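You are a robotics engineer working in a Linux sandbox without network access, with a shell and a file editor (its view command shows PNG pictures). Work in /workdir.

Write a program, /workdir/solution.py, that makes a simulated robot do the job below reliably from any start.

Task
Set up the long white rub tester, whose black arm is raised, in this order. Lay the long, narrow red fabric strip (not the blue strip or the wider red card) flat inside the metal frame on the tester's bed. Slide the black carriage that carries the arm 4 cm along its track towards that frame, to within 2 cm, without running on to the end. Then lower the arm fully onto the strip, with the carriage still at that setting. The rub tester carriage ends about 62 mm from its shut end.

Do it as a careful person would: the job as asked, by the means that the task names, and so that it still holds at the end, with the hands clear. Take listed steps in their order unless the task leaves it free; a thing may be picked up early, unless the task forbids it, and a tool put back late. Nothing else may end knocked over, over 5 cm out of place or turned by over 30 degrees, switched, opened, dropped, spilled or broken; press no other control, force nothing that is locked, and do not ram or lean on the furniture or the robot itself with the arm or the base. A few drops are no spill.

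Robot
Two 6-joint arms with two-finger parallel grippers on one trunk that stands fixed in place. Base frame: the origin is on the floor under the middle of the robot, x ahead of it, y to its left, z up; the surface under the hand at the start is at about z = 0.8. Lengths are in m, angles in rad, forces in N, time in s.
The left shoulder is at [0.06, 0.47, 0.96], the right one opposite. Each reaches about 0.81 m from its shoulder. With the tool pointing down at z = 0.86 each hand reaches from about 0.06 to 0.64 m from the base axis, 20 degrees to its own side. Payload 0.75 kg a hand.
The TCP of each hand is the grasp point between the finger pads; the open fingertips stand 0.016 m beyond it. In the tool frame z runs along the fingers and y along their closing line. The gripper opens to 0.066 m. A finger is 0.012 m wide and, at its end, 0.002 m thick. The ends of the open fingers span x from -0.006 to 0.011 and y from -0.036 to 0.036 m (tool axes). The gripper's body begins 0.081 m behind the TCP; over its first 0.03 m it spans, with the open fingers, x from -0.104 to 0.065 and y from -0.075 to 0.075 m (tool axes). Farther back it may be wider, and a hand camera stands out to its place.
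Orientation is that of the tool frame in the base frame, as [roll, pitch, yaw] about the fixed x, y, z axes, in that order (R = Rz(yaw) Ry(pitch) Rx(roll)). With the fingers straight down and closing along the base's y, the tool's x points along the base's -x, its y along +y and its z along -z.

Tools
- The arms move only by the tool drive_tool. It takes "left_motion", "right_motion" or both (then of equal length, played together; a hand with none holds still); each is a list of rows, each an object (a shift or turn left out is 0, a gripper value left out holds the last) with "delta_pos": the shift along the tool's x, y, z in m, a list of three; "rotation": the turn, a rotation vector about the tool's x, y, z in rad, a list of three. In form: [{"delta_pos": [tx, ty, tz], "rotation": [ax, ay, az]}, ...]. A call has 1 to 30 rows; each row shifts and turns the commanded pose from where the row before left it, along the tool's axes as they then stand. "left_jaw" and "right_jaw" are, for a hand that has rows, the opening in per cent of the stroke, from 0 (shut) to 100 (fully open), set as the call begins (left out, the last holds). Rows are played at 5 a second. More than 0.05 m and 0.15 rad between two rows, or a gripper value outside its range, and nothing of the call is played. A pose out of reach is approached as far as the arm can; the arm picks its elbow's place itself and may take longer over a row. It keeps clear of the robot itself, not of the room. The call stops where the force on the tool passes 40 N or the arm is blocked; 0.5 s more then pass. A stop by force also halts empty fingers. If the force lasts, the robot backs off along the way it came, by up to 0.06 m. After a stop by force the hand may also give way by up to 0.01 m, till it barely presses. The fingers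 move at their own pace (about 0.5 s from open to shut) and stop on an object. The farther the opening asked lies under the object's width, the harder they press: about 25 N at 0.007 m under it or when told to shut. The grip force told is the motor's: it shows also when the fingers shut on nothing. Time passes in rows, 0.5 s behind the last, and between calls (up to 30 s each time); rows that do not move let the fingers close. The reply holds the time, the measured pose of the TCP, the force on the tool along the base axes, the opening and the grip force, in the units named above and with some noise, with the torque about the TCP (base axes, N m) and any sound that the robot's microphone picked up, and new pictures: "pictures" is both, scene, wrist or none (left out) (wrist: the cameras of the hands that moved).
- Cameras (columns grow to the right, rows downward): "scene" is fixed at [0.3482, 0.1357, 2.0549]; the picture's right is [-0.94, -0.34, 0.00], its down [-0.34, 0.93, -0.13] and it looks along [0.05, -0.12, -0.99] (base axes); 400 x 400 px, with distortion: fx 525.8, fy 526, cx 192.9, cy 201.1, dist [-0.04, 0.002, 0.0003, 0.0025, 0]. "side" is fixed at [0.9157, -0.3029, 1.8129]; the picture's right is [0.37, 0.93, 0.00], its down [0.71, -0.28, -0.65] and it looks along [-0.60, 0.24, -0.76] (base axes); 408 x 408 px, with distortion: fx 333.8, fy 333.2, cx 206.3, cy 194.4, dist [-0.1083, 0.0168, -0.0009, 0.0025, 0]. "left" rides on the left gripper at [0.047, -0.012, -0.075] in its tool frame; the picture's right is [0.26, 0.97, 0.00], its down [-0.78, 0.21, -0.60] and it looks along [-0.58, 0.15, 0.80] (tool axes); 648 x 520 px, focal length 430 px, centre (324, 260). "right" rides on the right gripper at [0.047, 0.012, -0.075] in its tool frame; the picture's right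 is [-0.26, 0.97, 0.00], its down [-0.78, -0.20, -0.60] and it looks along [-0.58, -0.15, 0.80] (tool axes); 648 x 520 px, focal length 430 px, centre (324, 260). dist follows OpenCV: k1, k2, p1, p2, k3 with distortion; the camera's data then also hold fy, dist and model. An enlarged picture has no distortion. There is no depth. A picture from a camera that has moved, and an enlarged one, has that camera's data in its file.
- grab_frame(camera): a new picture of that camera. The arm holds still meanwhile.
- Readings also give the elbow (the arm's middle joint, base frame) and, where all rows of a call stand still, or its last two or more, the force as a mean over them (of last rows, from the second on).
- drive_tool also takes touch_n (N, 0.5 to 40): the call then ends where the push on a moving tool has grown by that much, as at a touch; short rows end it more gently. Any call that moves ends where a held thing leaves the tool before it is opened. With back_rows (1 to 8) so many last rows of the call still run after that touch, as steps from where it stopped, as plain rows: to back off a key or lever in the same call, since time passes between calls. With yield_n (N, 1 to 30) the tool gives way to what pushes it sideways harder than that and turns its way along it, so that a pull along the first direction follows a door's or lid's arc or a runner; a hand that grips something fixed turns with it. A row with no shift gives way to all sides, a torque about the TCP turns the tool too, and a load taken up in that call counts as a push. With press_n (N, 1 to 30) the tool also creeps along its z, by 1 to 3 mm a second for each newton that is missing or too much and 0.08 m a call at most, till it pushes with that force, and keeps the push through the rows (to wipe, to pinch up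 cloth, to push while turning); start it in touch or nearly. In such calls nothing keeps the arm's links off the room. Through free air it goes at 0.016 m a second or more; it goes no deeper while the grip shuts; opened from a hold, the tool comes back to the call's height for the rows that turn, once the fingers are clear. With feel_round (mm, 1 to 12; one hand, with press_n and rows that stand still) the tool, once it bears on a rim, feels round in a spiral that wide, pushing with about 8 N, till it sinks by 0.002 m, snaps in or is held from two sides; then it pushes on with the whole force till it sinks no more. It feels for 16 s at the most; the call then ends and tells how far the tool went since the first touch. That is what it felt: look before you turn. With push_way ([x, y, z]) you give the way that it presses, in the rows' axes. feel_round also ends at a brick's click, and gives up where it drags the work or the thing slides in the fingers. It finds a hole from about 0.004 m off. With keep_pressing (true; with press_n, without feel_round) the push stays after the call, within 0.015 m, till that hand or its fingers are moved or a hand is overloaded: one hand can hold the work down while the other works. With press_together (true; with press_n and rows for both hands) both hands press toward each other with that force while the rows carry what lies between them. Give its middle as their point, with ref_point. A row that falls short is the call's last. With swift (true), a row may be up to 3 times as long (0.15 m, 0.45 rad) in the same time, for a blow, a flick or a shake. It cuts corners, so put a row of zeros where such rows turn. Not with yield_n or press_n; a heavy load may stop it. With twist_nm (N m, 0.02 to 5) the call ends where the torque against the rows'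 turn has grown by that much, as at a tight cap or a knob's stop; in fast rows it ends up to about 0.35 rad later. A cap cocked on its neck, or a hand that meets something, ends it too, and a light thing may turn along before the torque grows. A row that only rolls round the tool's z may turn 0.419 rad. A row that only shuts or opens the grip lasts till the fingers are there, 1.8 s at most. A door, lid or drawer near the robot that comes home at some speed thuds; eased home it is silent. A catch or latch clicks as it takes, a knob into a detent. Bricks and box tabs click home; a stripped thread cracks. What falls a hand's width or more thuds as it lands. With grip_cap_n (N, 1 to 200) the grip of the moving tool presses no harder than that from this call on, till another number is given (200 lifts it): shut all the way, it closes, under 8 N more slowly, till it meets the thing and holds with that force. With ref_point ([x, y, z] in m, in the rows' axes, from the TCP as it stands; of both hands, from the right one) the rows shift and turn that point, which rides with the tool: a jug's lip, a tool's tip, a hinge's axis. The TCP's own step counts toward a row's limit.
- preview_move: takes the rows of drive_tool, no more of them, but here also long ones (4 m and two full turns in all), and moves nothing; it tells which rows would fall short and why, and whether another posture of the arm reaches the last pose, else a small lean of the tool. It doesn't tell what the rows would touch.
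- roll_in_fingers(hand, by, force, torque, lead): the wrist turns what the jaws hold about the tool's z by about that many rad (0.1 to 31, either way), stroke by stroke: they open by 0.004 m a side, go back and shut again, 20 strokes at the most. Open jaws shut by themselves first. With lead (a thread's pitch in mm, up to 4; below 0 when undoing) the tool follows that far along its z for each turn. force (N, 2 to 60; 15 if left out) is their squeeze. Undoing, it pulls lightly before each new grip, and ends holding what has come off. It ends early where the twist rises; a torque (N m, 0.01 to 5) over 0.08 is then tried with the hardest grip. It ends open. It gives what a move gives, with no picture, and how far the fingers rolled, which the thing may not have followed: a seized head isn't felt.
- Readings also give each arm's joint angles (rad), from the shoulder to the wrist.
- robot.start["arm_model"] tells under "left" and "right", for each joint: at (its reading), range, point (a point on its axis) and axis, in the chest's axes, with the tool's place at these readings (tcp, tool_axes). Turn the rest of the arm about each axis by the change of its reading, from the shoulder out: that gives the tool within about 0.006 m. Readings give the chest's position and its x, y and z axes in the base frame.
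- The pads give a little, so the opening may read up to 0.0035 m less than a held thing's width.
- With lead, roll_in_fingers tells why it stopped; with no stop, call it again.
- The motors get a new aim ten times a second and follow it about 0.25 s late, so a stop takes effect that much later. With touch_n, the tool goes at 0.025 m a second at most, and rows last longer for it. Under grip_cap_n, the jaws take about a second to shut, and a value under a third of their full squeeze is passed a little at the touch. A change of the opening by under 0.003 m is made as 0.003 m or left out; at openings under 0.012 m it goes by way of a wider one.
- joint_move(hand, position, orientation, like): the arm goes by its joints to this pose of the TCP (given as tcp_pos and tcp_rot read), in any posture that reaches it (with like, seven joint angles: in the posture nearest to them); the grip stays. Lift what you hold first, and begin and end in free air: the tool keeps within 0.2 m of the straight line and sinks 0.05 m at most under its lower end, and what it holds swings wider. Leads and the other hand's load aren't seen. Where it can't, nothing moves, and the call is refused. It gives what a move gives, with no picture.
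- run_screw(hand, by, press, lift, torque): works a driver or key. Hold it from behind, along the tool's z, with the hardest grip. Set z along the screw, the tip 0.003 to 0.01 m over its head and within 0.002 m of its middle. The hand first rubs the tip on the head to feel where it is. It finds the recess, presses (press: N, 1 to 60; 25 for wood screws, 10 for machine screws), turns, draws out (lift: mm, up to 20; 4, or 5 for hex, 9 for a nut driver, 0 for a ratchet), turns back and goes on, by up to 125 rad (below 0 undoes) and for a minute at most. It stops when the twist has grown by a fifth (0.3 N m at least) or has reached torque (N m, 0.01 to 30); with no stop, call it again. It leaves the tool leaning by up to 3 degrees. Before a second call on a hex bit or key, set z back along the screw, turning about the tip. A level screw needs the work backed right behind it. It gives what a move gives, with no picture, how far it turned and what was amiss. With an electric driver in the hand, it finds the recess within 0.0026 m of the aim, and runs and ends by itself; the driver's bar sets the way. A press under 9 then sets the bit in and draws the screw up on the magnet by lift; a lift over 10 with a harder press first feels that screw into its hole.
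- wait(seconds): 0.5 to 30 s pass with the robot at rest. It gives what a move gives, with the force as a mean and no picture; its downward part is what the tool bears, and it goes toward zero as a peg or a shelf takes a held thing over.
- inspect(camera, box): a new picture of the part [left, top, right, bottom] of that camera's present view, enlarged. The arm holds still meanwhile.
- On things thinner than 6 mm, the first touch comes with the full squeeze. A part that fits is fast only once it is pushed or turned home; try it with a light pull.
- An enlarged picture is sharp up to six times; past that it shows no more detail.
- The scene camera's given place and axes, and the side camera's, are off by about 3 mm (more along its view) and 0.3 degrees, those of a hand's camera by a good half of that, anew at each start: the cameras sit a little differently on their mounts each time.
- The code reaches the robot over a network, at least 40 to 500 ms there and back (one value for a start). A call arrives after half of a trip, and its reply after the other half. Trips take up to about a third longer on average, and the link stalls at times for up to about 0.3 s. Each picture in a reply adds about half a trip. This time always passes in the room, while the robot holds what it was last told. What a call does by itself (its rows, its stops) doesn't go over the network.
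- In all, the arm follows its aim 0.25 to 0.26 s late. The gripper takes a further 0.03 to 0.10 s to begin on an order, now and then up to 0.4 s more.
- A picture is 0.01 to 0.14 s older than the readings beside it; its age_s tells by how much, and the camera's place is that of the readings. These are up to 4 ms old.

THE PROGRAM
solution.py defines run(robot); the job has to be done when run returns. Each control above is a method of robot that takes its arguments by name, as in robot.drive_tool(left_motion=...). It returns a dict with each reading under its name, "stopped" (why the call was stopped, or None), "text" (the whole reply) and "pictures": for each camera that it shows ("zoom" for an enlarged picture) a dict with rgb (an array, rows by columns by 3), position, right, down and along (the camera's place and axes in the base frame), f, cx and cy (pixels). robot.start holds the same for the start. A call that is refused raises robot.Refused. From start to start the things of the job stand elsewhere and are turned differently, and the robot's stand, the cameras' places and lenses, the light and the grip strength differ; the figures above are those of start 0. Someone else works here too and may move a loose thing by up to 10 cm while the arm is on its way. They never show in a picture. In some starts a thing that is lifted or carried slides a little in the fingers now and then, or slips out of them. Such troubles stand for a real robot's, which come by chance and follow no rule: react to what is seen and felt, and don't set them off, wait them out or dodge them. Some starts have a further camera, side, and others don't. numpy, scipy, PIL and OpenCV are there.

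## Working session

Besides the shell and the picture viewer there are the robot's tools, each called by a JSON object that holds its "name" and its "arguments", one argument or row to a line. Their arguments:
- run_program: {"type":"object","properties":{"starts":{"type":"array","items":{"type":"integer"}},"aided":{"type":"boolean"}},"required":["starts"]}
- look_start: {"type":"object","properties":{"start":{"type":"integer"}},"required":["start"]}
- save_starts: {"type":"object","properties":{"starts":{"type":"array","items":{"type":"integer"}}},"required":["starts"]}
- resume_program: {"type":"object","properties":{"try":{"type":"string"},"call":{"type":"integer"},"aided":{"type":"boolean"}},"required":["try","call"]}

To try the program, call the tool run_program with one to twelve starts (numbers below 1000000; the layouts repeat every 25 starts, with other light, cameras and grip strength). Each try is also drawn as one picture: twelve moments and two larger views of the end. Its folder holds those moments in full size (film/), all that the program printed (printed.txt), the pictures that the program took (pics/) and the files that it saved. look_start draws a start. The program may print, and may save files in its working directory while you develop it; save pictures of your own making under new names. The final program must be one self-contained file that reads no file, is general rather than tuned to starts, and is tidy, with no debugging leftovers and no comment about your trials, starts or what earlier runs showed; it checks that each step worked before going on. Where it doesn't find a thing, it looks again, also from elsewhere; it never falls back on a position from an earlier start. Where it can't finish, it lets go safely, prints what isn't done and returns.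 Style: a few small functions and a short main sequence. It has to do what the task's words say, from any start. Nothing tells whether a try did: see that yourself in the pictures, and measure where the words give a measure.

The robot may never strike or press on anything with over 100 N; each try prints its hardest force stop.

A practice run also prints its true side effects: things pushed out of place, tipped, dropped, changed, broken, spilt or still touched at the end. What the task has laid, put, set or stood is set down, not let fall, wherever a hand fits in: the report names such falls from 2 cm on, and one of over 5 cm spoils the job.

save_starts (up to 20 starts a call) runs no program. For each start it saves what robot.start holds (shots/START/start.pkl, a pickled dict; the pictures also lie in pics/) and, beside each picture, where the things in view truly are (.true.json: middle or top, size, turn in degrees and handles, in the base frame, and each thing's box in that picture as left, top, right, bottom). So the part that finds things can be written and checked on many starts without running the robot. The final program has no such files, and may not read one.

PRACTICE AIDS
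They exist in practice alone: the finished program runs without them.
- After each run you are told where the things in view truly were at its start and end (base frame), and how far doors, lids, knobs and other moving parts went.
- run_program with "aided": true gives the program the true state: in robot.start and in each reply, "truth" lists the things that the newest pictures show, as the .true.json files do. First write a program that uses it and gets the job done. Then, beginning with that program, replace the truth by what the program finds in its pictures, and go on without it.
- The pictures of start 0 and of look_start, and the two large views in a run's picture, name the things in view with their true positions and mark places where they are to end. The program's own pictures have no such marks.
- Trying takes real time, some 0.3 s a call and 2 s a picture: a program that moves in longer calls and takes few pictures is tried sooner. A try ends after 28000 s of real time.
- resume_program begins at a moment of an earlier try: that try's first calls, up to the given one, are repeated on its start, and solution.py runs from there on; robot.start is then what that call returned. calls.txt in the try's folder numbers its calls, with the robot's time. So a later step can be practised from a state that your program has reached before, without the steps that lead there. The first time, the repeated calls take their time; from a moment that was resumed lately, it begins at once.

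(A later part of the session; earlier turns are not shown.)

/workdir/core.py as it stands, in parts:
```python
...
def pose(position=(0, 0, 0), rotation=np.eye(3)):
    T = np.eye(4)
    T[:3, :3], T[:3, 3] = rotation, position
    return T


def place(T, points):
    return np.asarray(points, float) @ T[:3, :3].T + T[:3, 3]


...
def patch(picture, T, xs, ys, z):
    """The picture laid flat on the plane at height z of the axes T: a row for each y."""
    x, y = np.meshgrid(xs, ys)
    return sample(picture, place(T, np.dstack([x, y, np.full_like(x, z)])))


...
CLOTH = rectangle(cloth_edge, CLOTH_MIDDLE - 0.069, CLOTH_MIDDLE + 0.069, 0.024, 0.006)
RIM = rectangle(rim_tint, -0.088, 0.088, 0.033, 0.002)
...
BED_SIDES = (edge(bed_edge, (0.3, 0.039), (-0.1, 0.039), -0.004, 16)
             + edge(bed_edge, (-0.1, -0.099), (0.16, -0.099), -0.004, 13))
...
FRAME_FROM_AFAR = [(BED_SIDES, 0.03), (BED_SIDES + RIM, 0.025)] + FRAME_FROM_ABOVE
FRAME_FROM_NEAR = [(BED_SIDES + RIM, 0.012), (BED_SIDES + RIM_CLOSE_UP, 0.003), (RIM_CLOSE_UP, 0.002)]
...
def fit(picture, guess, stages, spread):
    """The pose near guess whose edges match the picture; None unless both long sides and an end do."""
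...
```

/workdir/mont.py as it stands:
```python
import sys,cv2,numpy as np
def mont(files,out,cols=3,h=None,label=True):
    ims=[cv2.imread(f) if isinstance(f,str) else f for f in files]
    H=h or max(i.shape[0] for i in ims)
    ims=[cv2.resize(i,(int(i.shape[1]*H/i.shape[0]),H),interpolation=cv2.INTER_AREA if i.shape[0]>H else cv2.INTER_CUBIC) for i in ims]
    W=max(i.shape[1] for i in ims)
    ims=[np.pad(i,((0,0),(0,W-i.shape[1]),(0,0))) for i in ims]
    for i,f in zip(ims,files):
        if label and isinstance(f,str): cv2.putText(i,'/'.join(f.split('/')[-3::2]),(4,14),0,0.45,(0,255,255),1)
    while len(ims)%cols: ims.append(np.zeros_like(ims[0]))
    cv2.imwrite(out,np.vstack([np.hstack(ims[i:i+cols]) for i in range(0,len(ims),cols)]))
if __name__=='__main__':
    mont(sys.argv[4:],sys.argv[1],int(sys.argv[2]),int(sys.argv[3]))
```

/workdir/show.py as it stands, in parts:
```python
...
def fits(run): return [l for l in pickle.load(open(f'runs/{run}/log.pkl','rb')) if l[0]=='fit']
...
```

```bash
cd /workdir && cat devtail.py && cat show.py && ls runs | tail -20 && ls
```

```text
# ---- development recorder
import pickle, sys
_LOG = []; _TR = []
def _note(*a): _LOG.append(('note', a)); open('notes.txt', 'a').write(' '.join(str(x) for x in a) + '\n')
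np.set_printoptions(precision=1, suppress=True, linewidth=200)
class _Proxy:
    def __init__(s, robot): s._r = robot; s.start = robot.start; s.Refused = robot.Refused
    def __getattr__(s, name):
        f = getattr(s._r, name)
        def call(**k):
            r = f(**k); _LOG.append((name, {a: b for a, b in k.items() if 'motion' not in a}, r))
            tr = r.get('truth') or []; tr = tr['things'] if isinstance(tr, dict) else tr
            if name == 'inspect' and tr: s.tr = tr; _TR[:] = tr
            return r
        return call
def _rel(A, B): return np.round((B[:3,3]-A[:3,3])*1000,1), np.round(np.degrees(Rotation.from_matrix(B[:3,:3]@A[:3,:3].T).as_rotvec()),1)
_fit = fit
def fit(picture, guess, stages, spread):
    T = _fit(picture, guess, stages, spread)
    U = T if T is not None else guess
    n = len(trace(picture, U, *stages[-1]))
    _LOG.append(('fit', picture, guess, U, sys._getframe(1).f_code.co_name))
    _note('   fit', sys._getframe(1).f_code.co_name, 'OK' if T is not None else 'FAILED', n, 'at', U[:3,3]*1000, round(heading(U),1), 'moved', *_rel(guess, U))
    return T
_drive = Hand.drive
def _d(s, aim, pace=0.03, opening=None):
    try: _drive(s, aim, pace, opening)
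    finally:
        r = _LOG[-1][2]; f = sys._getframe(1); names = []
        goal = f.f_locals.get('goal', aim) if f.f_code.co_name == 'settle' else aim
        while f.f_code.co_name in ('settle', 'shift', 'grip'): f = f.f_back
        tr = r.get('truth') or []; tr = tr['things'] if isinstance(tr, dict) else tr
        _note(sum(l[0] not in ('note','fit') for l in _LOG), s.side[0], f.f_code.co_name, f.f_lineno, 't', r['t'], np.round(goal[:3,3]*1000), 'miss', *_rel(goal, s.pose), 'F', np.round(r[s.side+'_wrist_force']), 'w', round(s.width*1000,1), r['stopped'] or '',
              *[l for l in r['text'].split('\n') if 'sound' in l or 'hear' in l or 'reach' in l])
Hand.drive = _d
_carriage = Tester.carriage
def _c(s):
    v = _carriage(s); _note('   carriage', round(v*1000,1), [t.get('now') for t in _TR if t.get('name') in ('rub tester carriage', 'rub tester arm')]); return v
Tester.carriage = _c
_run = run
def run(robot):
    try: _run(_Proxy(robot))
    finally: pickle.dump(_LOG, open('log.pkl', 'wb'))
"""python3 show.py run out idx... : draw fits (by order) of a run's log"""
import sys,pickle,cv2,numpy as np,core as C
from mont import mont
def overlay(pic,T,edges,reach=0.002,k=2,guess=None):
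    im=cv2.resize(pic['rgb'][...,::-1],None,fx=k,fy=k,interpolation=cv2.INTER_CUBIC).copy()
    for TT,col in ((guess,(255,255,0)),(T,(0,255,0))):
        if TT is None: continue
        for d,m,p in edges:
            a,b=(C.project(pic,C.place(TT,[m-0.25*p,m+0.25*p]))+0.5)*k-0.5
            if np.abs([a,b]).max()<5000: cv2.line(im,tuple(np.int32(a*16)),tuple(np.int32(b*16)),col,1,cv2.LINE_AA,4)
    for m,p,ray in C.trace(pic,T,edges,reach):
        a=(C.project(pic,pic['position']+ray)+0.5)*k-0.5
        cv2.circle(im,tuple(np.int32(a*16)),32,(255,0,255),-1,cv2.LINE_AA,4)
    return im
def fits(run): return [l for l in pickle.load(open(f'runs/{run}/log.pkl','rb')) if l[0]=='fit']
if __name__=='__main__':
    F=fits(sys.argv[1]); ims=[]
    for i in map(int,sys.argv[3:]):
        _,pic,g,T,who=F[i][:5]
        edges={'sight_frame':C.RIM_ENDS+C.RIM_SIDES+C.BED_SIDES,'__init__':C.RIM_TOP}.get(who,C.CLOTH)
        ims.append(overlay(pic,T,edges))
    mont(ims,sys.argv[2],min(2,len(ims)),800 if len(ims)<3 else 620)
016_start2
016_start3
016_start4
016_start5
016_start6
016_start7
017_start10
017_start3
017_start8
017_start9
018_start2
019_start2
020_start11
020_start12
020_start13
020_start14
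020_start15
020_start16
020_start17
020_start18
an1.py
cal1.py
cal2.py
cal3.py
cal4.py
cal5.py
core.py
core_v1.py
core_v2.py
dev_base.py
devtail.py
dv.py
exp.py
hand.py
kin.py
misplace.py
mont.py
pics
place_err.py
runs
servo.py
servo2.py
shots
show.py
solution.py
start0
t1.py
t2.py
t3.py
t4.py
t5.py
t6.py
t7.py
truths.py
v
vis.py
```

```bash
cd /workdir && grep -n "fit" runs/020_start12/notes.txt | head -20; echo; grep -n "fit" runs/020_start13/notes.txt | head -30; echo; tail -30 runs/020_start17/notes.txt; cat mont.py
```

```text
1:   fit find OK 24 at [550.4 -84.8 862. ] 89.9 moved [1.4 3.2 0. ] [ 0.   0.  -0.1]
4:   fit sight_frame OK 24 at [543.7 -90.9 841.5] 94.9 moved [ -6.7  -6.2 -20.5] [-4.2 -3.3  5.2]
6:   fit sight_frame FAILED 7 at [543.7 -90.9 841.5] 94.9 moved [0. 0. 0.] [0. 0. 0.]
12:   fit sight_frame OK 24 at [543.3 -91.1 841.6] 94.9 moved [ -7.1  -6.3 -20.4] [-4.3 -3.4  5.2]
14:   fit sight_frame FAILED 7 at [543.3 -91.1 841.6] 94.9 moved [0. 0. 0.] [0. 0. 0.]
20:   fit sight_frame OK 24 at [543.4 -90.7 841.3] 95.0 moved [ -7.   -6.  -20.7] [-4.2 -3.4  5.2]
22:   fit sight_frame FAILED 7 at [543.4 -90.7 841.3] 95.0 moved [0. 0. 0.] [0. 0. 0.]

1:   fit find OK 24 at [ 560.5 -141.7  862. ] 90.0 moved [-0.5  3.3  0. ] [ 0.  0. -0.]
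4:   fit sight_frame OK 24 at [ 559.1 -131.4  873.6] 88.7 moved [-1.4 10.3 11.6] [ 1.9 -1.6 -1.3]
6:   fit sight_frame OK 18 at [ 554.4 -135.5  870.3] 88.6 moved [-4.7 -4.2 -3.3] [ 0.1  0.2 -0.1]
8:   fit sight_frame OK 18 at [ 553.5 -136.5  869.5] 88.5 moved [-0.9 -1.  -0.8] [ 0.1  0.2 -0.1]
12:   fit find_strip OK 24 at [ 372.6 -233.3  800. ] 167.5 moved [1.5 0.5 0. ] [ 0.   0.  -1.2]
15:   fit pick_up FAILED 0 at [ 392.1 -237.6  800. ] -12.5 moved [0. 0. 0.] [0. 0. 0.]
20:   fit find_strip OK 24 at [ 372.5 -233.3  800. ] 167.5 moved [1.7 1.5 0. ] [ 0.   0.  -0.2]
23:   fit pick_up FAILED 0 at [ 392.1 -237.6  800. ] -12.5 moved [0. 0. 0.] [0. 0. 0.]
28:   fit find_strip OK 24 at [ 372.6 -233.3  800. ] 167.4 moved [1.8 1.5 0. ] [ 0.   0.  -0.3]
31:   fit pick_up FAILED 0 at [ 392.1 -237.6  800. ] -12.6 moved [0. 0. 0.] [0. 0. 0.]
36:   fit find_strip OK 24 at [ 372.6 -233.3  800. ] 167.5 moved [1.9 1.5 0. ] [0. 0. 0.]
39:   fit pick_up FAILED 0 at [ 392.1 -237.6  800. ] -12.5 moved [0. 0. 0.] [0. 0. 0.]
44:   fit find_strip OK 24 at [ 372.6 -233.3  800. ] 167.4 moved [1.9 2.1 0. ] [ 0.   0.  -0.3]
47:   fit pick_up FAILED 0 at [ 392.1 -237.6  800. ] -12.6 moved [0. 0. 0.] [0. 0. 0.]
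52:   fit find_strip OK 24 at [ 372.6 -233.3  800. ] 167.5 moved [1.8 1.5 0. ] [ 0.   0.  -0.2]
55:   fit pick_up FAILED 0 at [ 392.1 -237.6  800. ] -12.5 moved [0. 0. 0.] [0. 0. 0.]
60:   fit find_strip OK 24 at [ 372.6 -233.3  800. ] 167.5 moved [1.8 1.5 0. ] [ 0.   0.  -0.2]
63:   fit pick_up FAILED 0 at [ 392.1 -237.7  800. ] -12.5 moved [0. 0. 0.] [0. 0. 0.]
68:   fit find_strip OK 24 at [ 372.6 -233.3  800. ] 167.5 moved [1.9 1.5 0. ] [ 0.   0.  -0.3]
71:   fit pick_up FAILED 0 at [ 392.1 -237.7  800. ] -12.5 moved [0. 0. 0.] [0. 0. 0.]
76:   fit find_strip OK 24 at [ 372.5 -233.3  800. ] 167.5 moved [1.5 0.5 0. ] [ 0.   0.  -1.2]
79:   fit pick_up FAILED 0 at [ 392.1 -237.6  800. ] -12.5 moved [0. 0. 0.] [0. 0. 0.]
84:   fit find_strip OK 24 at [ 372.6 -233.3  800. ] 167.5 moved [1.9 1.6 0. ] [ 0.   0.  -0.2]
87:   fit pick_up FAILED 0 at [ 392.1 -237.6  800. ] -12.5 moved [0. 0. 0.] [0. 0. 0.]

33 r pick_up 470 t 52.4 [ 367. -189.  823.] miss [1.1 0.9 1.1] [-0.1  0.1 -0.3] F [-5. -4.  5.] w 66.0 
34 r pick_up 471 t 53.9 [ 367. -190.  813.] miss [2.4 3.9 3.8] [ 0.7 -0.2 -0.1] F [ 0. -2. 11.] w 66.0 
35 r pick_up 473 t 55.5 [ 369. -187.  814.] miss [-0.5  3.2  3.2] [0.3 0.1 0.1] F [-3. -1.  7.] w 49.3 
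36 r rise 384 t 57.0 [ 369. -187.  839.] miss [ -5.6  -3.9 -14.2] [-1.5  1.5  0.5] F [ -0.   2. -12.] w 49.3 
37 r rise 384 t 58.6 [ 369. -187.  856.] miss [ -5.6  -3.7 -15. ] [-1.5  1.6  0.2] F [ -2.   0. -11.] w 49.3 
   fit held_strip OK 17 at [ 363.9 -192.9  821.3] -111.3 moved [ 2.2 -0.6  0.1] [ 1.1 -0.4 -0.1]
39 r rise 384 t 61.4 [ 369. -187.  937.] miss [ -2.8  -2.  -14.7] [-1.5  1.6  0.2] F [ -0.  -1. -10.] w 49.3 
40 r lay_down 486 t 64.6 [ 548. -132.  938.] miss [-1.5 -1.  -3.4] [-0.4  0.3  0.1] F [-24. -10.  -5.] w 49.3 
41 r lay_down 488 t 66.4 [ 548. -133.  913.] miss [1.  0.2 3.3] [-0.5 -0.2  0.3] F [4. 3. 5.] w 49.3 
   fit held_strip OK 17 at [ 551.1 -135.1  896.6] -89.2 moved [-0.2 -1.3  0.1] [ 0.5 -0.1  0.2]
43 r lay_down 488 t 68.4 [ 549. -132.  898.] miss [ 0.  -1.7 -0.8] [ 0.  -0.  -0.1] F [-2. -2.  4.] w 49.3 
   fit held_strip OK 17 at [ 550.5 -135.6  877.9] -89.8 moved [0.1 0.4 0.4] [-0.1 -0.  -0.1]
45 r lay_down 488 t 70.3 [ 549. -133.  888.] miss [ 1.2 -0.1  0.9] [-0.1 -0.1 -0.2] F [5. 2. 6.] w 49.3 
   fit held_strip OK 17 at [ 551.6 -134.8  869.7] -89.9 moved [-0.1 -0.1 -0.4] [0. 0. 0.]
47 r lay_down 488 t 72.2 [ 549. -133.  884.] miss [-0.9  0.1 -4. ] [-0.3  0.7 -0.1] F [-23. -11.  -1.] w 49.3 
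   fit held_strip OK 17 at [ 549.8 -135.6  860.5] -89.6 moved [ 0.4 -0.9  0.2] [ 0.  -0.   0.1]
49 r lay_down 490 t 74.0 [ 549. -132.  876.] miss [1.  1.2 3.4] [-0.  -0.2  0.4] F [3. 1. 5.] w 49.3 
50 r lay_down 491 t 80.6 [ 549. -130.  880.] miss [ 0.  -1.2 -0.6] [-0.4  0.4  0.3] F [1. 1. 0.] w 51.0 
51 r lay_down 494 t 83.8 [ 549. -130.  925.] miss [ -1.1  -1.4 -21.8] [-1.4  1.9  0.2] F [-7. -3. -8.] w 55.2 
52 r lay_down 495 t 85.3 [ 549. -130.  925.] miss [ -1.   -1.1 -21.2] [-1.4  1.9  0.4] F [ 0.  0. -6.] w 66.0 
53 r rise 384 t 87.7 [ 549. -130. 1003.] miss [  0.3  -0.1 -15.1] [-1.1  1.4  0.3] F [-14.  -8.  -8.] w 66.0 
54 r park 389 t 91.9 [ 301. -470. 1158.] miss [-0.1  1.1 -5.4] [0.2 1.3 0.3] F [ 1.  0. -8.] w 66.0 
   fit holds_strip FAILED 14 at [ 549.4 -135.1  862. ] 89.8 moved [0. 0. 0.] [0. 0. 0.]
   fit holds_strip OK 24 at [ 550.1 -133.7  862. ] -89.9 moved [0.7 1.5 0. ] [0.  0.  0.3]
   fit find FAILED 11 at [ 552. -133.  862.] 90.0 moved [0. 0. 0.] [0. 0. 0.]
   fit find FAILED 13 at [ 549. -136.  862.] 90.0 moved [0. 0. 0.] [0. 0. 0.]
   fit find FAILED 11 at [ 552. -133.  862.] 90.0 moved [0. 0. 0.] [0. 0. 0.]
   fit find FAILED 13 at [ 549. -136.  862.] 90.0 moved [0. 0. 0.] [0. 0. 0.]
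65 l let_go 395 t 99.9 [ 300.  470. 1158.] miss [ 0.1  0.  -0.7] [ 0.1  0.  -0.1] F [-1. -0. -0.] w 66.0 
66 l park 389 t 101.2 [ 300.  470. 1158.] miss [ 0.1  0.  -0.7] [ 0.1  0.  -0.1] F [ 0.  1. -1.] w 66.0 
import sys,cv2,numpy as np
def mont(files,out,cols=3,h=None,label=True):
    ims=[cv2.imread(f) if isinstance(f,str) else f for f in files]
    H=h or max(i.shape[0] for i in ims)
    ims=[cv2.resize(i,(int(i.shape[1]*H/i.shape[0]),H),interpolation=cv2.INTER_AREA if i.shape[0]>H else cv2.INTER_CUBIC) for i in ims]
    W=max(i.shape[1] for i in ims)
    ims=[np.pad(i,((0,0),(0,W-i.shape[1]),(0,0))) for i in ims]
    for i,f in zip(ims,files):
        if label and isinstance(f,str): cv2.putText(i,'/'.join(f.split('/')[-3::2]),(4,14),0,0.45,(0,255,255),1)
    while len(ims)%cols: ims.append(np.zeros_like(ims[0]))
    cv2.imwrite(out,np.vstack([np.hstack(ims[i:i+cols]) for i in range(0,len(ims),cols)]))
if __name__=='__main__':
    mont(sys.argv[4:],sys.argv[1],int(sys.argv[2]),int(sys.argv[3]))
```

```bash
cd /workdir && sed -i "s/edges={'sight_frame'.*/edges={'sight_frame':C.RIM_CLOSE_UP+C.BED_SIDES,'find':C.RIM}.get(who,C.CLOTH)/" show.py && python3 show.py 020_start12 v/a.png 1 2 && python3 show.py 020_start13 v/b.png 4 5
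```

```text
(no output)
```

View /workdir/v/a.png

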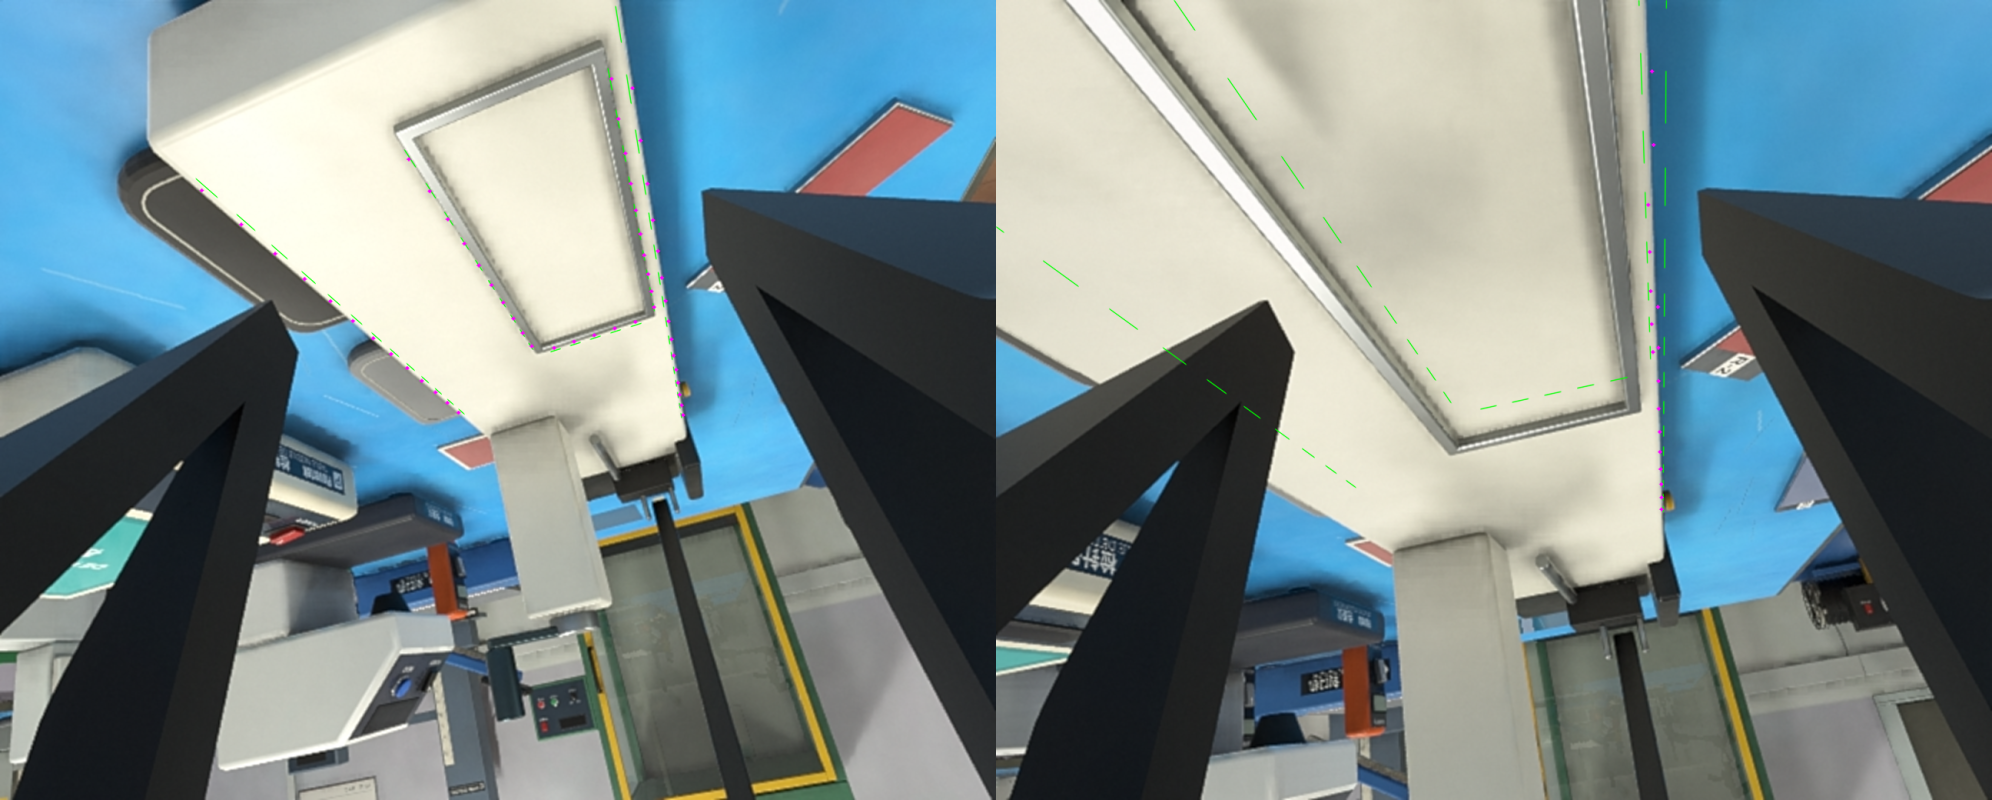

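View /workdir/v/b.png

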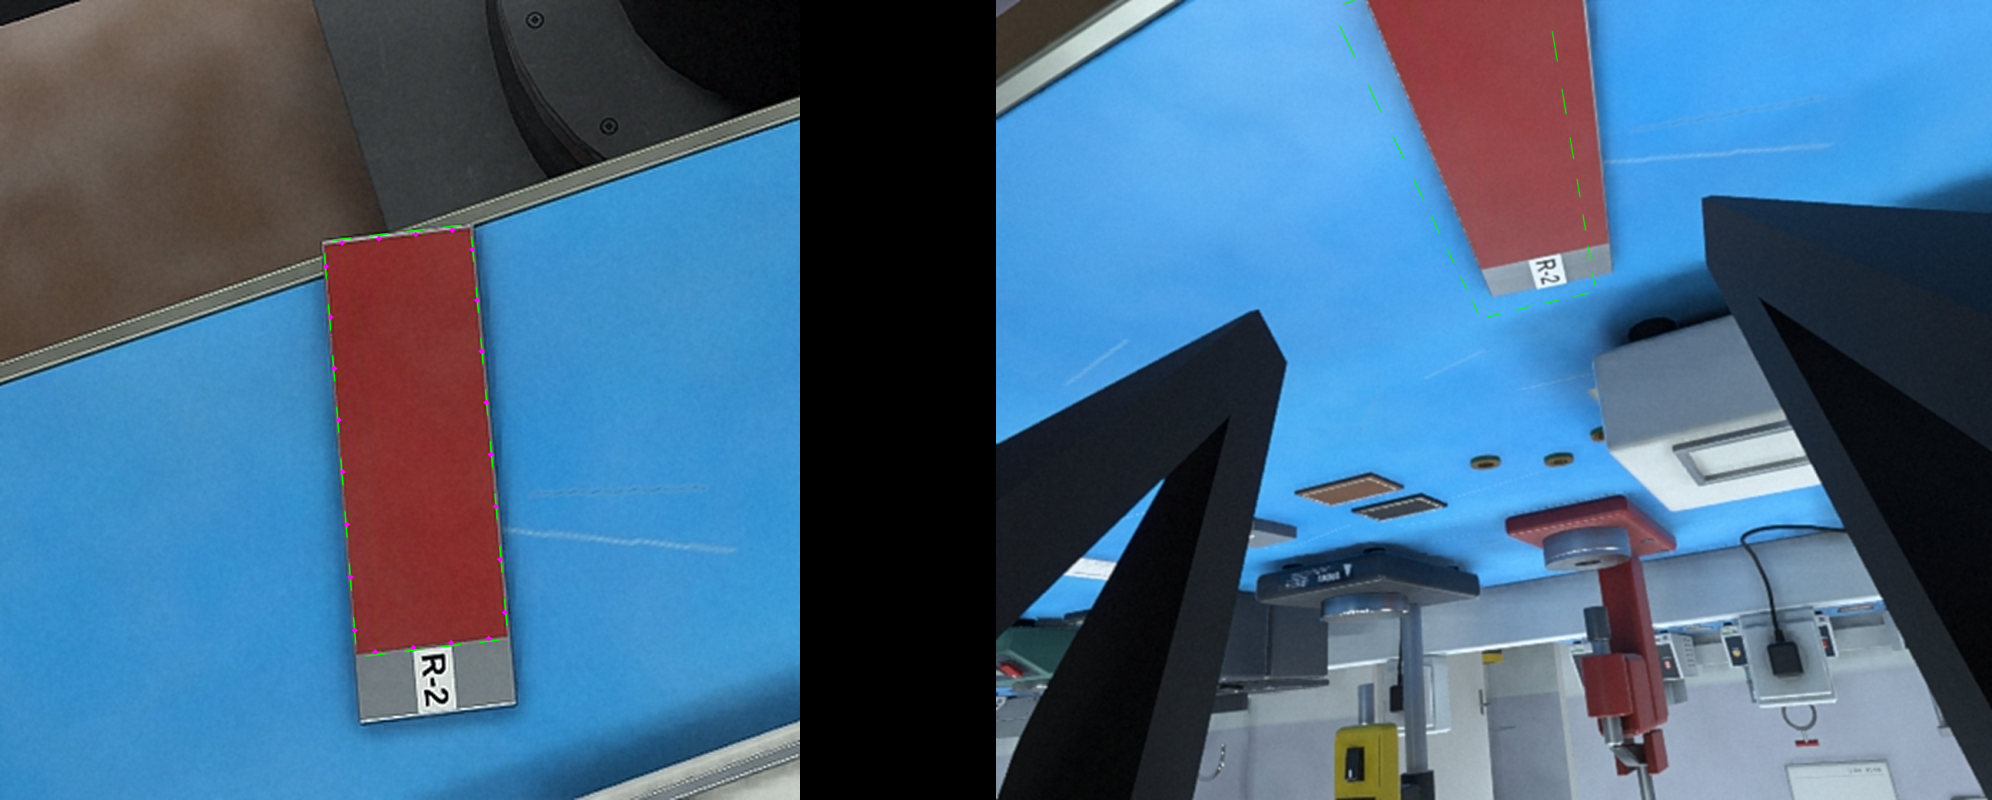

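```bash
cd /workdir && cat > t8.py <<'E'
import pickle,cv2,numpy as np,core as C,sys
from mont import mont
L=pickle.load(open('runs/020_start17/log.pkl','rb'))
F=[l for l in L if l[0]=='fit']; T=F[0][3]
Z=[l[2]['pictures']['zoom'] for l in L if l[0]=='inspect']
print(len(Z))
ims=[z['rgb'][...,::-1].copy() for z in Z[-6:-2]]
mont(ims,'v/a.png',2,600)
p=Z[-5]
xs = np.arange(C.ROD_END + 0.012, 0.32, -0.001)
light = C.patch(p, T, xs, np.arange(-0.042, -0.022, 0.0005), 0.009).mean(-1)
row = light[:, 20:45].mean(1).argmax()
rod = light[max(row - 3, 0):row + 4].max(0)
print(row,np.round(rod[:70]), np.median(light[:, :5]), np.median(rod[20:45]))
E
python3 t8.py
```

```text
9
22 [146. 108.  40.  59.  69.  66.  64.  64.  62.  63.  70. 231. 251. 251.
 252. 254. 253. 249. 249. 253. 252. 250. 251. 252. 254. 255. 255. 254.
 254. 254. 254. 254. 254. 252. 254. 255. 252. 250. 252. 255. 252. 252.
 252. 254. 255. 255. 254. 255. 255. 255. 254. 255. 253. 254. 254. 254.
 252. 252. 255. 254. 252. 252. 254. 254. 254. 255. 254. 255. 103.  69.] 66.61068 253.54427
```

View /workdir/v/a.png

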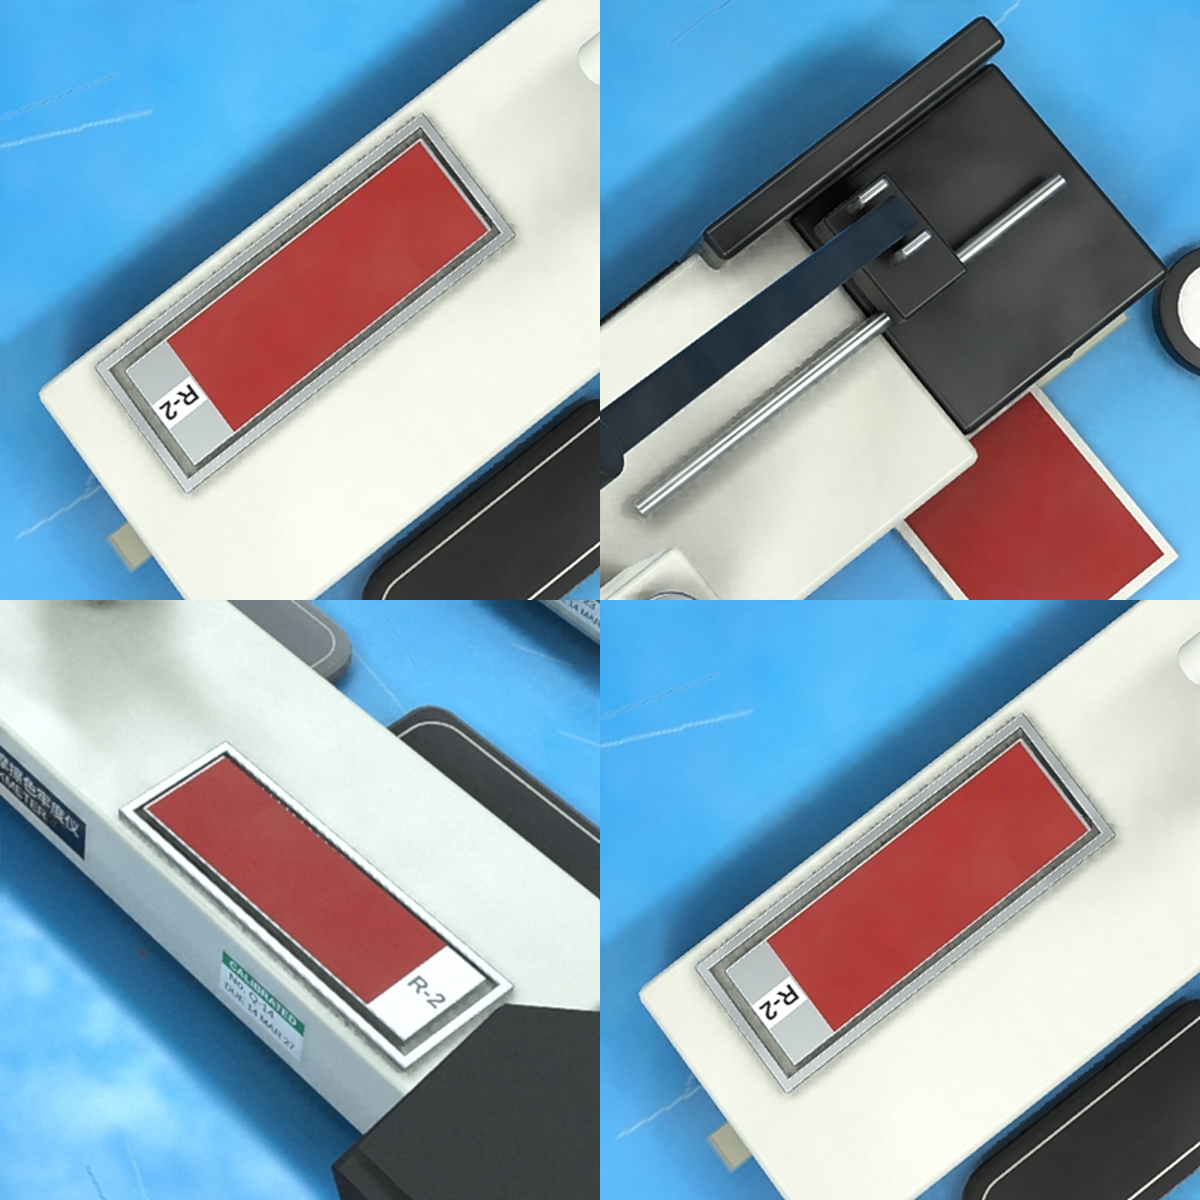

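```bash
cd /workdir && cp core.py core_v3.py && cat > firsts.py <<'E'
import pickle,glob,numpy as np,core as C
from scipy.spatial.transform import Rotation
np.set_printoptions(precision=1,suppress=True,linewidth=200)
D=[]
for d in sorted(glob.glob('runs/0*')):
    try: L=pickle.load(open(d+'/log.pkl','rb'))
    except Exception as e: continue
    F=[l for l in L if l[0]=='fit' and len(l)==5]
    prev=None;k=0
    for _,p,g,T,who in F:
        k=k+1 if who==prev else 0; prev=who
        if who in('sight_frame','pick_up') and T is not None:
            D.append((d,who,k,{a:b for a,b in p.items()},g,T))
pickle.dump(D,open('v/fits.pkl','wb'))
for d,who,k,p,g,T in D:
    if k==0:
        R=T[:3,:3]@g[:3,:3].T
        # translation left when the turn is about the camera
        res=T[:3,3]-(p['position']+R@(g[:3,3]-p['position']))
        print(d[5:],who,(T[:3,3]-g[:3,3])*1000,np.degrees(Rotation.from_matrix(R).as_rotvec()),res*1000)
E
python3 firsts.py
```

```text
015_start0 sight_frame [ 0.4  2.  -2.5] [0.9 0.5 0.6] [ 3.6 -0.6 -5.1]
015_start0 sight_frame [ 1.7 -7.9  7. ] [-1.5  0.4  0.9] [ 5.6 -3.7 11.4]
015_start0 pick_up [ 8.6 -8.9 -0.4] [-1.7  0.3 -0.5] [ 9.6 -2.9  0. ]
015_start0 pick_up [ 9.7 -9.1 -2.4] [-1.8  0.3 -0.4] [10.5 -3.2 -0.8]
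015_start0 pick_up [ 1.4 -1.6  3.4] [-2.9  0.5  0.9] [ 5.1  6.6 11.9]
015_start1 sight_frame [-0.6  2.6 17.5] [ 2.3  1.2 -2.3] [-4.4 -3.1 10.8]
015_start1 pick_up [ 3.5 11.5 10.8] [ 2.4  1.9 -3.7] [-2.3  3.7  2.9]
016_start2 sight_frame [-0.7  2.5 14.2] [ 1.5  0.3 -1.6] [-6.  -1.2  8.3]
016_start2 pick_up [-2.6  6.8  3.3] [ 1.1  1.6 -2.6] [-4.7  8.1  3.3]
016_start2 pick_up [-0.3  6.9  4.1] [ 1.5  1.3 -2.8] [-3.8  7.1  2.3]
016_start3 sight_frame [12.1  5.  -0.4] [-1.5 -2.4  0.6] [7.8 8.9 4.7]
016_start3 pick_up [10.6 21.  -1.2] [0.8 0.1 1.6] [12.  14.  -1.3]
016_start3 pick_up [13.8 10.7 -2.8] [-1.1 -1.7 -0.1] [ 8.9 13.8  0.1]
016_start3 pick_up [13.9 11.2 -2.7] [-0.9 -1.9 -0.2] [ 8.3 13.6 -0.6]
016_start3 pick_up [13.9 14.  -1.8] [-0.2  1.2 -0.6] [15.3 14.3 -1.7]
016_start4 sight_frame [ 7.  -4.7  6.4] [-0.4 -0.8 -1.4] [-0.9 -3.4  7.6]
016_start4 pick_up [6.8 1.5 0.2] [-0.2 -0.  -1.6] [2.4 4.4 0.6]
016_start4 pick_up [ 6.3  0.2 -0.4] [-0.  -0.  -1.6] [ 2.   2.4 -0.3]
016_start5 sight_frame [-12.2  -9.5  13. ] [1.  0.5 1.7] [ -4.1 -12.4   9. ]
016_start5 pick_up [-11.3  -5.3   1.3] [-0.4  2.1  0.6] [-3.8 -4.5  4.3]
016_start5 pick_up [-11.   -6.1   2. ] [-0.   2.2  0.5] [-3.7 -6.4  4. ]
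016_start6 sight_frame [ 7.7 -5.9 -2. ] [-2.1 -0.9 -1.7] [-1.5  0.4  6.1]
016_start6 pick_up [ 5.6  1.  -4.9] [-1.3  0.4 -1.3] [ 3.   5.8 -0.9]
016_start6 pick_up [ 6.4 -5.8 -1.5] [-1.1 -0.1 -1.6] [ 1.7 -2.4  1.7]
016_start6 pick_up [ 6.4 -4.7 -3.9] [-0.2 -0.  -1.8] [ 1.2 -3.8 -3.4]
016_start7 sight_frame [1.3 1.3 7.4] [-0.5 -1.2  2.2] [6.5 2.3 9.1]
016_start7 pick_up [ 4.4  1.3 -3.6] [-2.   0.   1.8] [7.8 2.9 0.3]
017_start10 sight_frame [-4.3  2.  -7.1] [-1.5 -2.2  3.1] [ 1.9  5.7 -1.5]
017_start10 pick_up [ 1.8 16.1  2.9] [-1.2 -1.2  5. ] [-2.2  4.4 -0.8]
017_start10 pick_up [ 2.6 15.3  3. ] [-1.3 -1.   5. ] [-2.7  4.  -0.6]
017_start10 pick_up [-1.   3.1 -3.7] [-0.8 -2.8  3. ] [ 0.3  4.6 -1.9]
017_start10 pick_up [-1.1  2.2 -3.9] [-2.4  1.3  2.9] [10.9  8.6  3.2]
017_start10 pick_up [-0.1  3.3 -4. ] [-2.  -7.1  3. ] [-11.    8.    0.1]
017_start3 sight_frame [14.8 11.5 -4.9] [-0.4 -1.8 -0.3] [ 8.7 12.6 -3.9]
017_start3 pick_up [10.9 21.2 -1.6] [0.7 0.1 1.6] [12.2 14.8 -1.6]
017_start3 pick_up [14.5 12.8 -1.9] [ 0.2 -1.9 -0.4] [ 8.2 12.3 -3.1]
017_start3 pick_up [13.9 12.9 -2.6] [-1.   2.2 -0.3] [19.1 15.7  0.7]
017_start3 pick_up [14.8 13.5 -2.3] [-0.9 -6.3 -0.2] [-3.  16.  -1.9]
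017_start8 sight_frame [-1.3  0.9  8.2] [ 2.4 -2.4  1.3] [-2.5 -5.7 -1.9]
017_start8 pick_up [-7.6  0.6  1.3] [0.6 0.4 1.1] [-4.3 -3.3  1.1]
017_start8 pick_up [-2.4  0.3  8.6] [ 3.1 -1.9  1.7] [-2.2 -8.2 -1.2]
017_start9 sight_frame [-0.7  8.2 -0.7] [-0.   0.1 -0.5] [-2.3  8.5 -0.5]
017_start9 pick_up [-1.3 10.5  0.8] [ 0.9 -0.5  0.8] [-4.3  6.7  1.9]
017_start9 pick_up [-0.7  7.1  3.9] [-1.3 -0.6 -0.7] [-4.4 11.1  7.4]
017_start9 pick_up [-1.2  4.6  2.1] [-0.1  3.8 -0.9] [6.3 4.9 2.9]
017_start9 pick_up [-1.2  5.   2.2] [-0.3  3.7 -0.9] [5.9 5.9 3.6]
017_start9 pick_up [-0.9  5.1  2.2] [-0.3  3.5 -0.9] [5.9 6.  3.6]
017_start9 pick_up [-0.8  4.7  2.6] [-0.2  3.8 -0.9] [7.  5.2 3.6]
020_start11 sight_frame [-4.1  1.6  5.1] [-1.9 -0.5  1.6] [ 0.7  6.7 12.6]
020_start11 pick_up [-2.4  0.4 -0.4] [-0.5  2.5  0.6] [3.9 0.2 5.8]
020_start12 sight_frame [ -6.7  -6.2 -20.5] [-4.2 -3.3  5.2] [ 4.1  5.3 -4.5]
020_start13 sight_frame [-1.4 10.3 11.6] [ 1.9 -1.6 -1.3] [-10.8   5.8   3.5]
020_start13 pick_up [0. 0. 0.] [0. 0. 0.] [0. 0. 0.]
020_start13 pick_up [0. 0. 0.] [0. 0. 0.] [-0.  0.  0.]
020_start13 pick_up [0. 0. 0.] [0. 0. 0.] [0. 0. 0.]
020_start13 pick_up [0. 0. 0.] [0. 0. 0.] [0. 0. 0.]
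020_start13 pick_up [0. 0. 0.] [0. 0. 0.] [ 0. -0.  0.]
020_start13 pick_up [0. 0. 0.] [0. 0. 0.] [ 0. -0.  0.]
020_start13 pick_up [0. 0. 0.] [0. 0. 0.] [0. 0. 0.]
020_start13 pick_up [0. 0. 0.] [0. 0. 0.] [0. 0. 0.]
020_start13 pick_up [0. 0. 0.] [0. 0. 0.] [ 0. -0.  0.]
020_start13 pick_up [0. 0. 0.] [0. 0. 0.] [ 0. -0.  0.]
020_start14 sight_frame [-7.8 -5.4  0.4] [0.2 0.6 0. ] [-5.8 -6.  -0.3]
020_start14 pick_up [-6.6 -2.3 -0.5] [-0.7  0.2  0. ] [-5.9 -0.5  1.4]
020_start14 pick_up [-7.7 -7.1 -0.3] [-0.2 -0.1  0.1] [-7.8 -6.7  0.2]
020_start15 sight_frame [16.6  8.7 11.5] [ 2.7 -1.8 -1.8] [ 4.4  2.3 -0. ]
020_start15 pick_up [14.8  7.9  8.9] [ 2.  -1.8 -2.5] [4.1 7.3 1. ]
020_start16 sight_frame [ 7.5  8.9 13.5] [ 3.7  0.8 -3. ] [-2.7  0.1 -1.1]
020_start16 pick_up [9.2 6.4 3.8] [ 1.8 -0.1 -4.5] [-3.6  6.4 -1.3]
020_start16 pick_up [ 2.5 10.2  8.9] [ 2.8  0.3 -2.9] [-5.2  3.7  0.7]
020_start17 sight_frame [-0.2  0.4 -7.8] [-1.6 -1.9  0.5] [-3.4  4.7 -1.9]
020_start17 pick_up [ 3.3  0.9 -4.7] [-1.6  0.1  1. ] [ 5.8  3.4 -0.9]
020_start17 pick_up [ 0.6  0.5 -6.5] [-1.8  0.2  1.1] [ 4.1  4.1 -1.4]
020_start18 sight_frame [ -5.   -5.6 -11.9] [-2.4 -3.4  1.9] [-7.1  0.8 -3.1]
020_start18 pick_up [ -2.3  -6.9 -11.2] [-2.4 -1.4  2.6] [ 1.2 -0.3 -4.4]
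```

```bash
cd /workdir && nproc && cat > basin.py <<'E'
import pickle,sys,numpy as np,core as C,time
from scipy.spatial.transform import Rotation
from multiprocessing import Pool
D=[x for x in pickle.load(open('v/fits.pkl','rb')) if not np.allclose(x[4],x[5]) and not x[0].startswith('runs/015')]
def perturb(p,T,rng,deg,mm):
    ax=rng.normal(size=3); ax/=np.linalg.norm(ax)
    R=Rotation.from_rotvec(ax*np.radians(deg)).as_matrix()
    return C.pose(p['position']+R@(T[:3,3]-p['position'])+rng.normal(size=3)*mm*np.array([1,1,.6])/1000, R@T[:3,:3])
def one(a):
    i,stages,spread,deg,mm,n=a
    d,who,k,p,g,T=D[i]; rng=np.random.default_rng(i); out=[]
    for _ in range(n):
        U=C.fit(p,perturb(p,T,rng,deg,mm),eval(stages,vars(C)),eval(spread,vars(C)))
        if U is None: out.append(1)
        else:
            pts=[(x,y,0) for x in(0,.08) for y in(-.025,.025)]
            out.append(0 if np.abs(C.place(U,pts)-C.place(T,pts)).max()<0.008 else 2)
    return out
def test(who,ks,stages,spread,deg,mm,n=8):
    idx=[i for i,x in enumerate(D) if x[1]==who and x[2] in ks]
    t=time.time()
    with Pool(8) as P: r=np.array(P.map(one,[(i,stages,spread,deg,mm,n) for i in idx]))
    print(who,ks,stages[:110],spread[:50],deg,mm,'ok/none/wrong',np.bincount(r.ravel(),minlength=3),round(time.time()-t),'s',flush=True)
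    return [D[i][0] for i,x in zip(idx,r) if (x>0).mean()>0.4]
if __name__=='__main__':
    W='np.array([.07,.07,.07,.02,.02,.012])'
    print(test('pick_up',[0],'STRIP_FIT','LOOSE',8,8))
    print(test('pick_up',[0],'[(CLOTH,r) for r in (.045,.02,.008,.004,.002)]','LOOSE',8,8))
    print(test('pick_up',[0],'[(CLOTH,r) for r in (.045,.02,.008,.004,.002)]',W,8,8))
    print(test('sight_frame',[0],'FRAME_FROM_AFAR','LOOSE',8,8))
    print(test('sight_frame',[0],'[(BED_SIDES,.05)]+FRAME_FROM_AFAR',W,8,8))
E
OMP_NUM_THREADS=1 python3 basin.py
```

```text
2
pick_up [0] STRIP_FIT LOOSE 8 8 ok/none/wrong [168 152   0] 16 s
['runs/016_start2', 'runs/016_start3', 'runs/016_start3', 'runs/016_start4', 'runs/016_start4', 'runs/016_start5', 'runs/016_start5', 'runs/016_start6', 'runs/016_start6', 'runs/016_start6', 'runs/016_start7', 'runs/017_start10', 'runs/017_start3', 'runs/017_start9', 'runs/017_start9', 'runs/017_start9', 'runs/017_start9', 'runs/017_start9', 'runs/020_start14', 'runs/020_start14', 'runs/020_start15', 'runs/020_start17']
pick_up [0] [(CLOTH,r) for r in (.045,.02,.008,.004,.002)] LOOSE 8 8 ok/none/wrong [279  41   0] 21 s
['runs/017_start9']
pick_up [0] [(CLOTH,r) for r in (.045,.02,.008,.004,.002)] np.array([.07,.07,.07,.02,.02,.012]) 8 8 ok/none/wrong [283  37   0] 19 s
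['runs/017_start9']
sight_frame [0] FRAME_FROM_AFAR LOOSE 8 8 ok/none/wrong [112  31   1] 10 s
['runs/017_start3', 'runs/020_start12', 'runs/020_start16']
sight_frame [0] [(BED_SIDES,.05)]+FRAME_FROM_AFAR np.array([.07,.07,.07,.02,.02,.012]) 8 8 ok/none/wrong [127  17   0] 6 s
[]
```

```bash
cd /workdir && cat > basin2.py <<'E'
from basin import *
import basin, itertools
f0=C.fit
def multi(p,g,stages,spread):
    for pan,tilt in itertools.product((0,-0.08,0.08),repeat=2):
        R=Rotation.from_rotvec(pan*np.array(p['down'])+tilt*np.array(p['right'])).as_matrix()
        T=f0(p,C.pose(p['position'],R)@C.pose(-np.array(p['position']))@g,stages,spread)
        if T is not None: return T
C.fit=multi
W='np.array([.07,.07,.07,.02,.02,.012])'
print(test('pick_up',[0],'STRIP_FIT','LOOSE',8,8))
print(test('pick_up',[0],'[(CLOTH,r) for r in (.036,.012,.004,.002)]','LOOSE',8,8))
print(test('sight_frame',[0],'FRAME_FROM_AFAR','LOOSE',8,8))
print(test('sight_frame',[1,2],'FRAME_FROM_NEAR','CLOSE',2,7))
C.fit=f0
print(test('sight_frame',[1,2],'FRAME_FROM_NEAR','CLOSE',2,7))
print(test('sight_frame',[1,2],'[(BED_SIDES+RIM,.025)]+FRAME_FROM_NEAR','CLOSE',2,7))
print(test('sight_frame',[1,2],'[(BED_SIDES,.03),(BED_SIDES+RIM,.025)]+FRAME_FROM_NEAR','CLOSE',2,7))
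print(test('pick_up',[1,2],'STRIP_FIT','CLOSE',2,7,3))
E
OMP_NUM_THREADS=1 python3 basin2.py
```

```text
pick_up [0] STRIP_FIT LOOSE 8 8 ok/none/wrong [315   5   0] 19 s
[]
pick_up [0] [(CLOTH,r) for r in (.036,.012,.004,.002)] LOOSE 8 8 ok/none/wrong [320   0   0] 14 s
[]
sight_frame [0] FRAME_FROM_AFAR LOOSE 8 8 ok/none/wrong [142   0   2] 9 s
[]
sight_frame [1, 2] FRAME_FROM_NEAR CLOSE 2 7 ok/none/wrong [252   2  18] 20 s
[]
sight_frame [1, 2] FRAME_FROM_NEAR CLOSE 2 7 ok/none/wrong [191  71  10] 12 s
['runs/016_start3', 'runs/016_start6', 'runs/016_start6', 'runs/017_start8', 'runs/020_start14', 'runs/020_start17', 'runs/020_start18']
sight_frame [1, 2] [(BED_SIDES+RIM,.025)]+FRAME_FROM_NEAR CLOSE 2 7 ok/none/wrong [262  10   0] 19 s
[]
sight_frame [1, 2] [(BED_SIDES,.03),(BED_SIDES+RIM,.025)]+FRAME_FROM_NEAR CLOSE 2 7 ok/none/wrong [269   3   0] 23 s
[]
pick_up [1, 2] STRIP_FIT CLOSE 2 7 ok/none/wrong [189   6   0] 8 s
['runs/016_start4']
```

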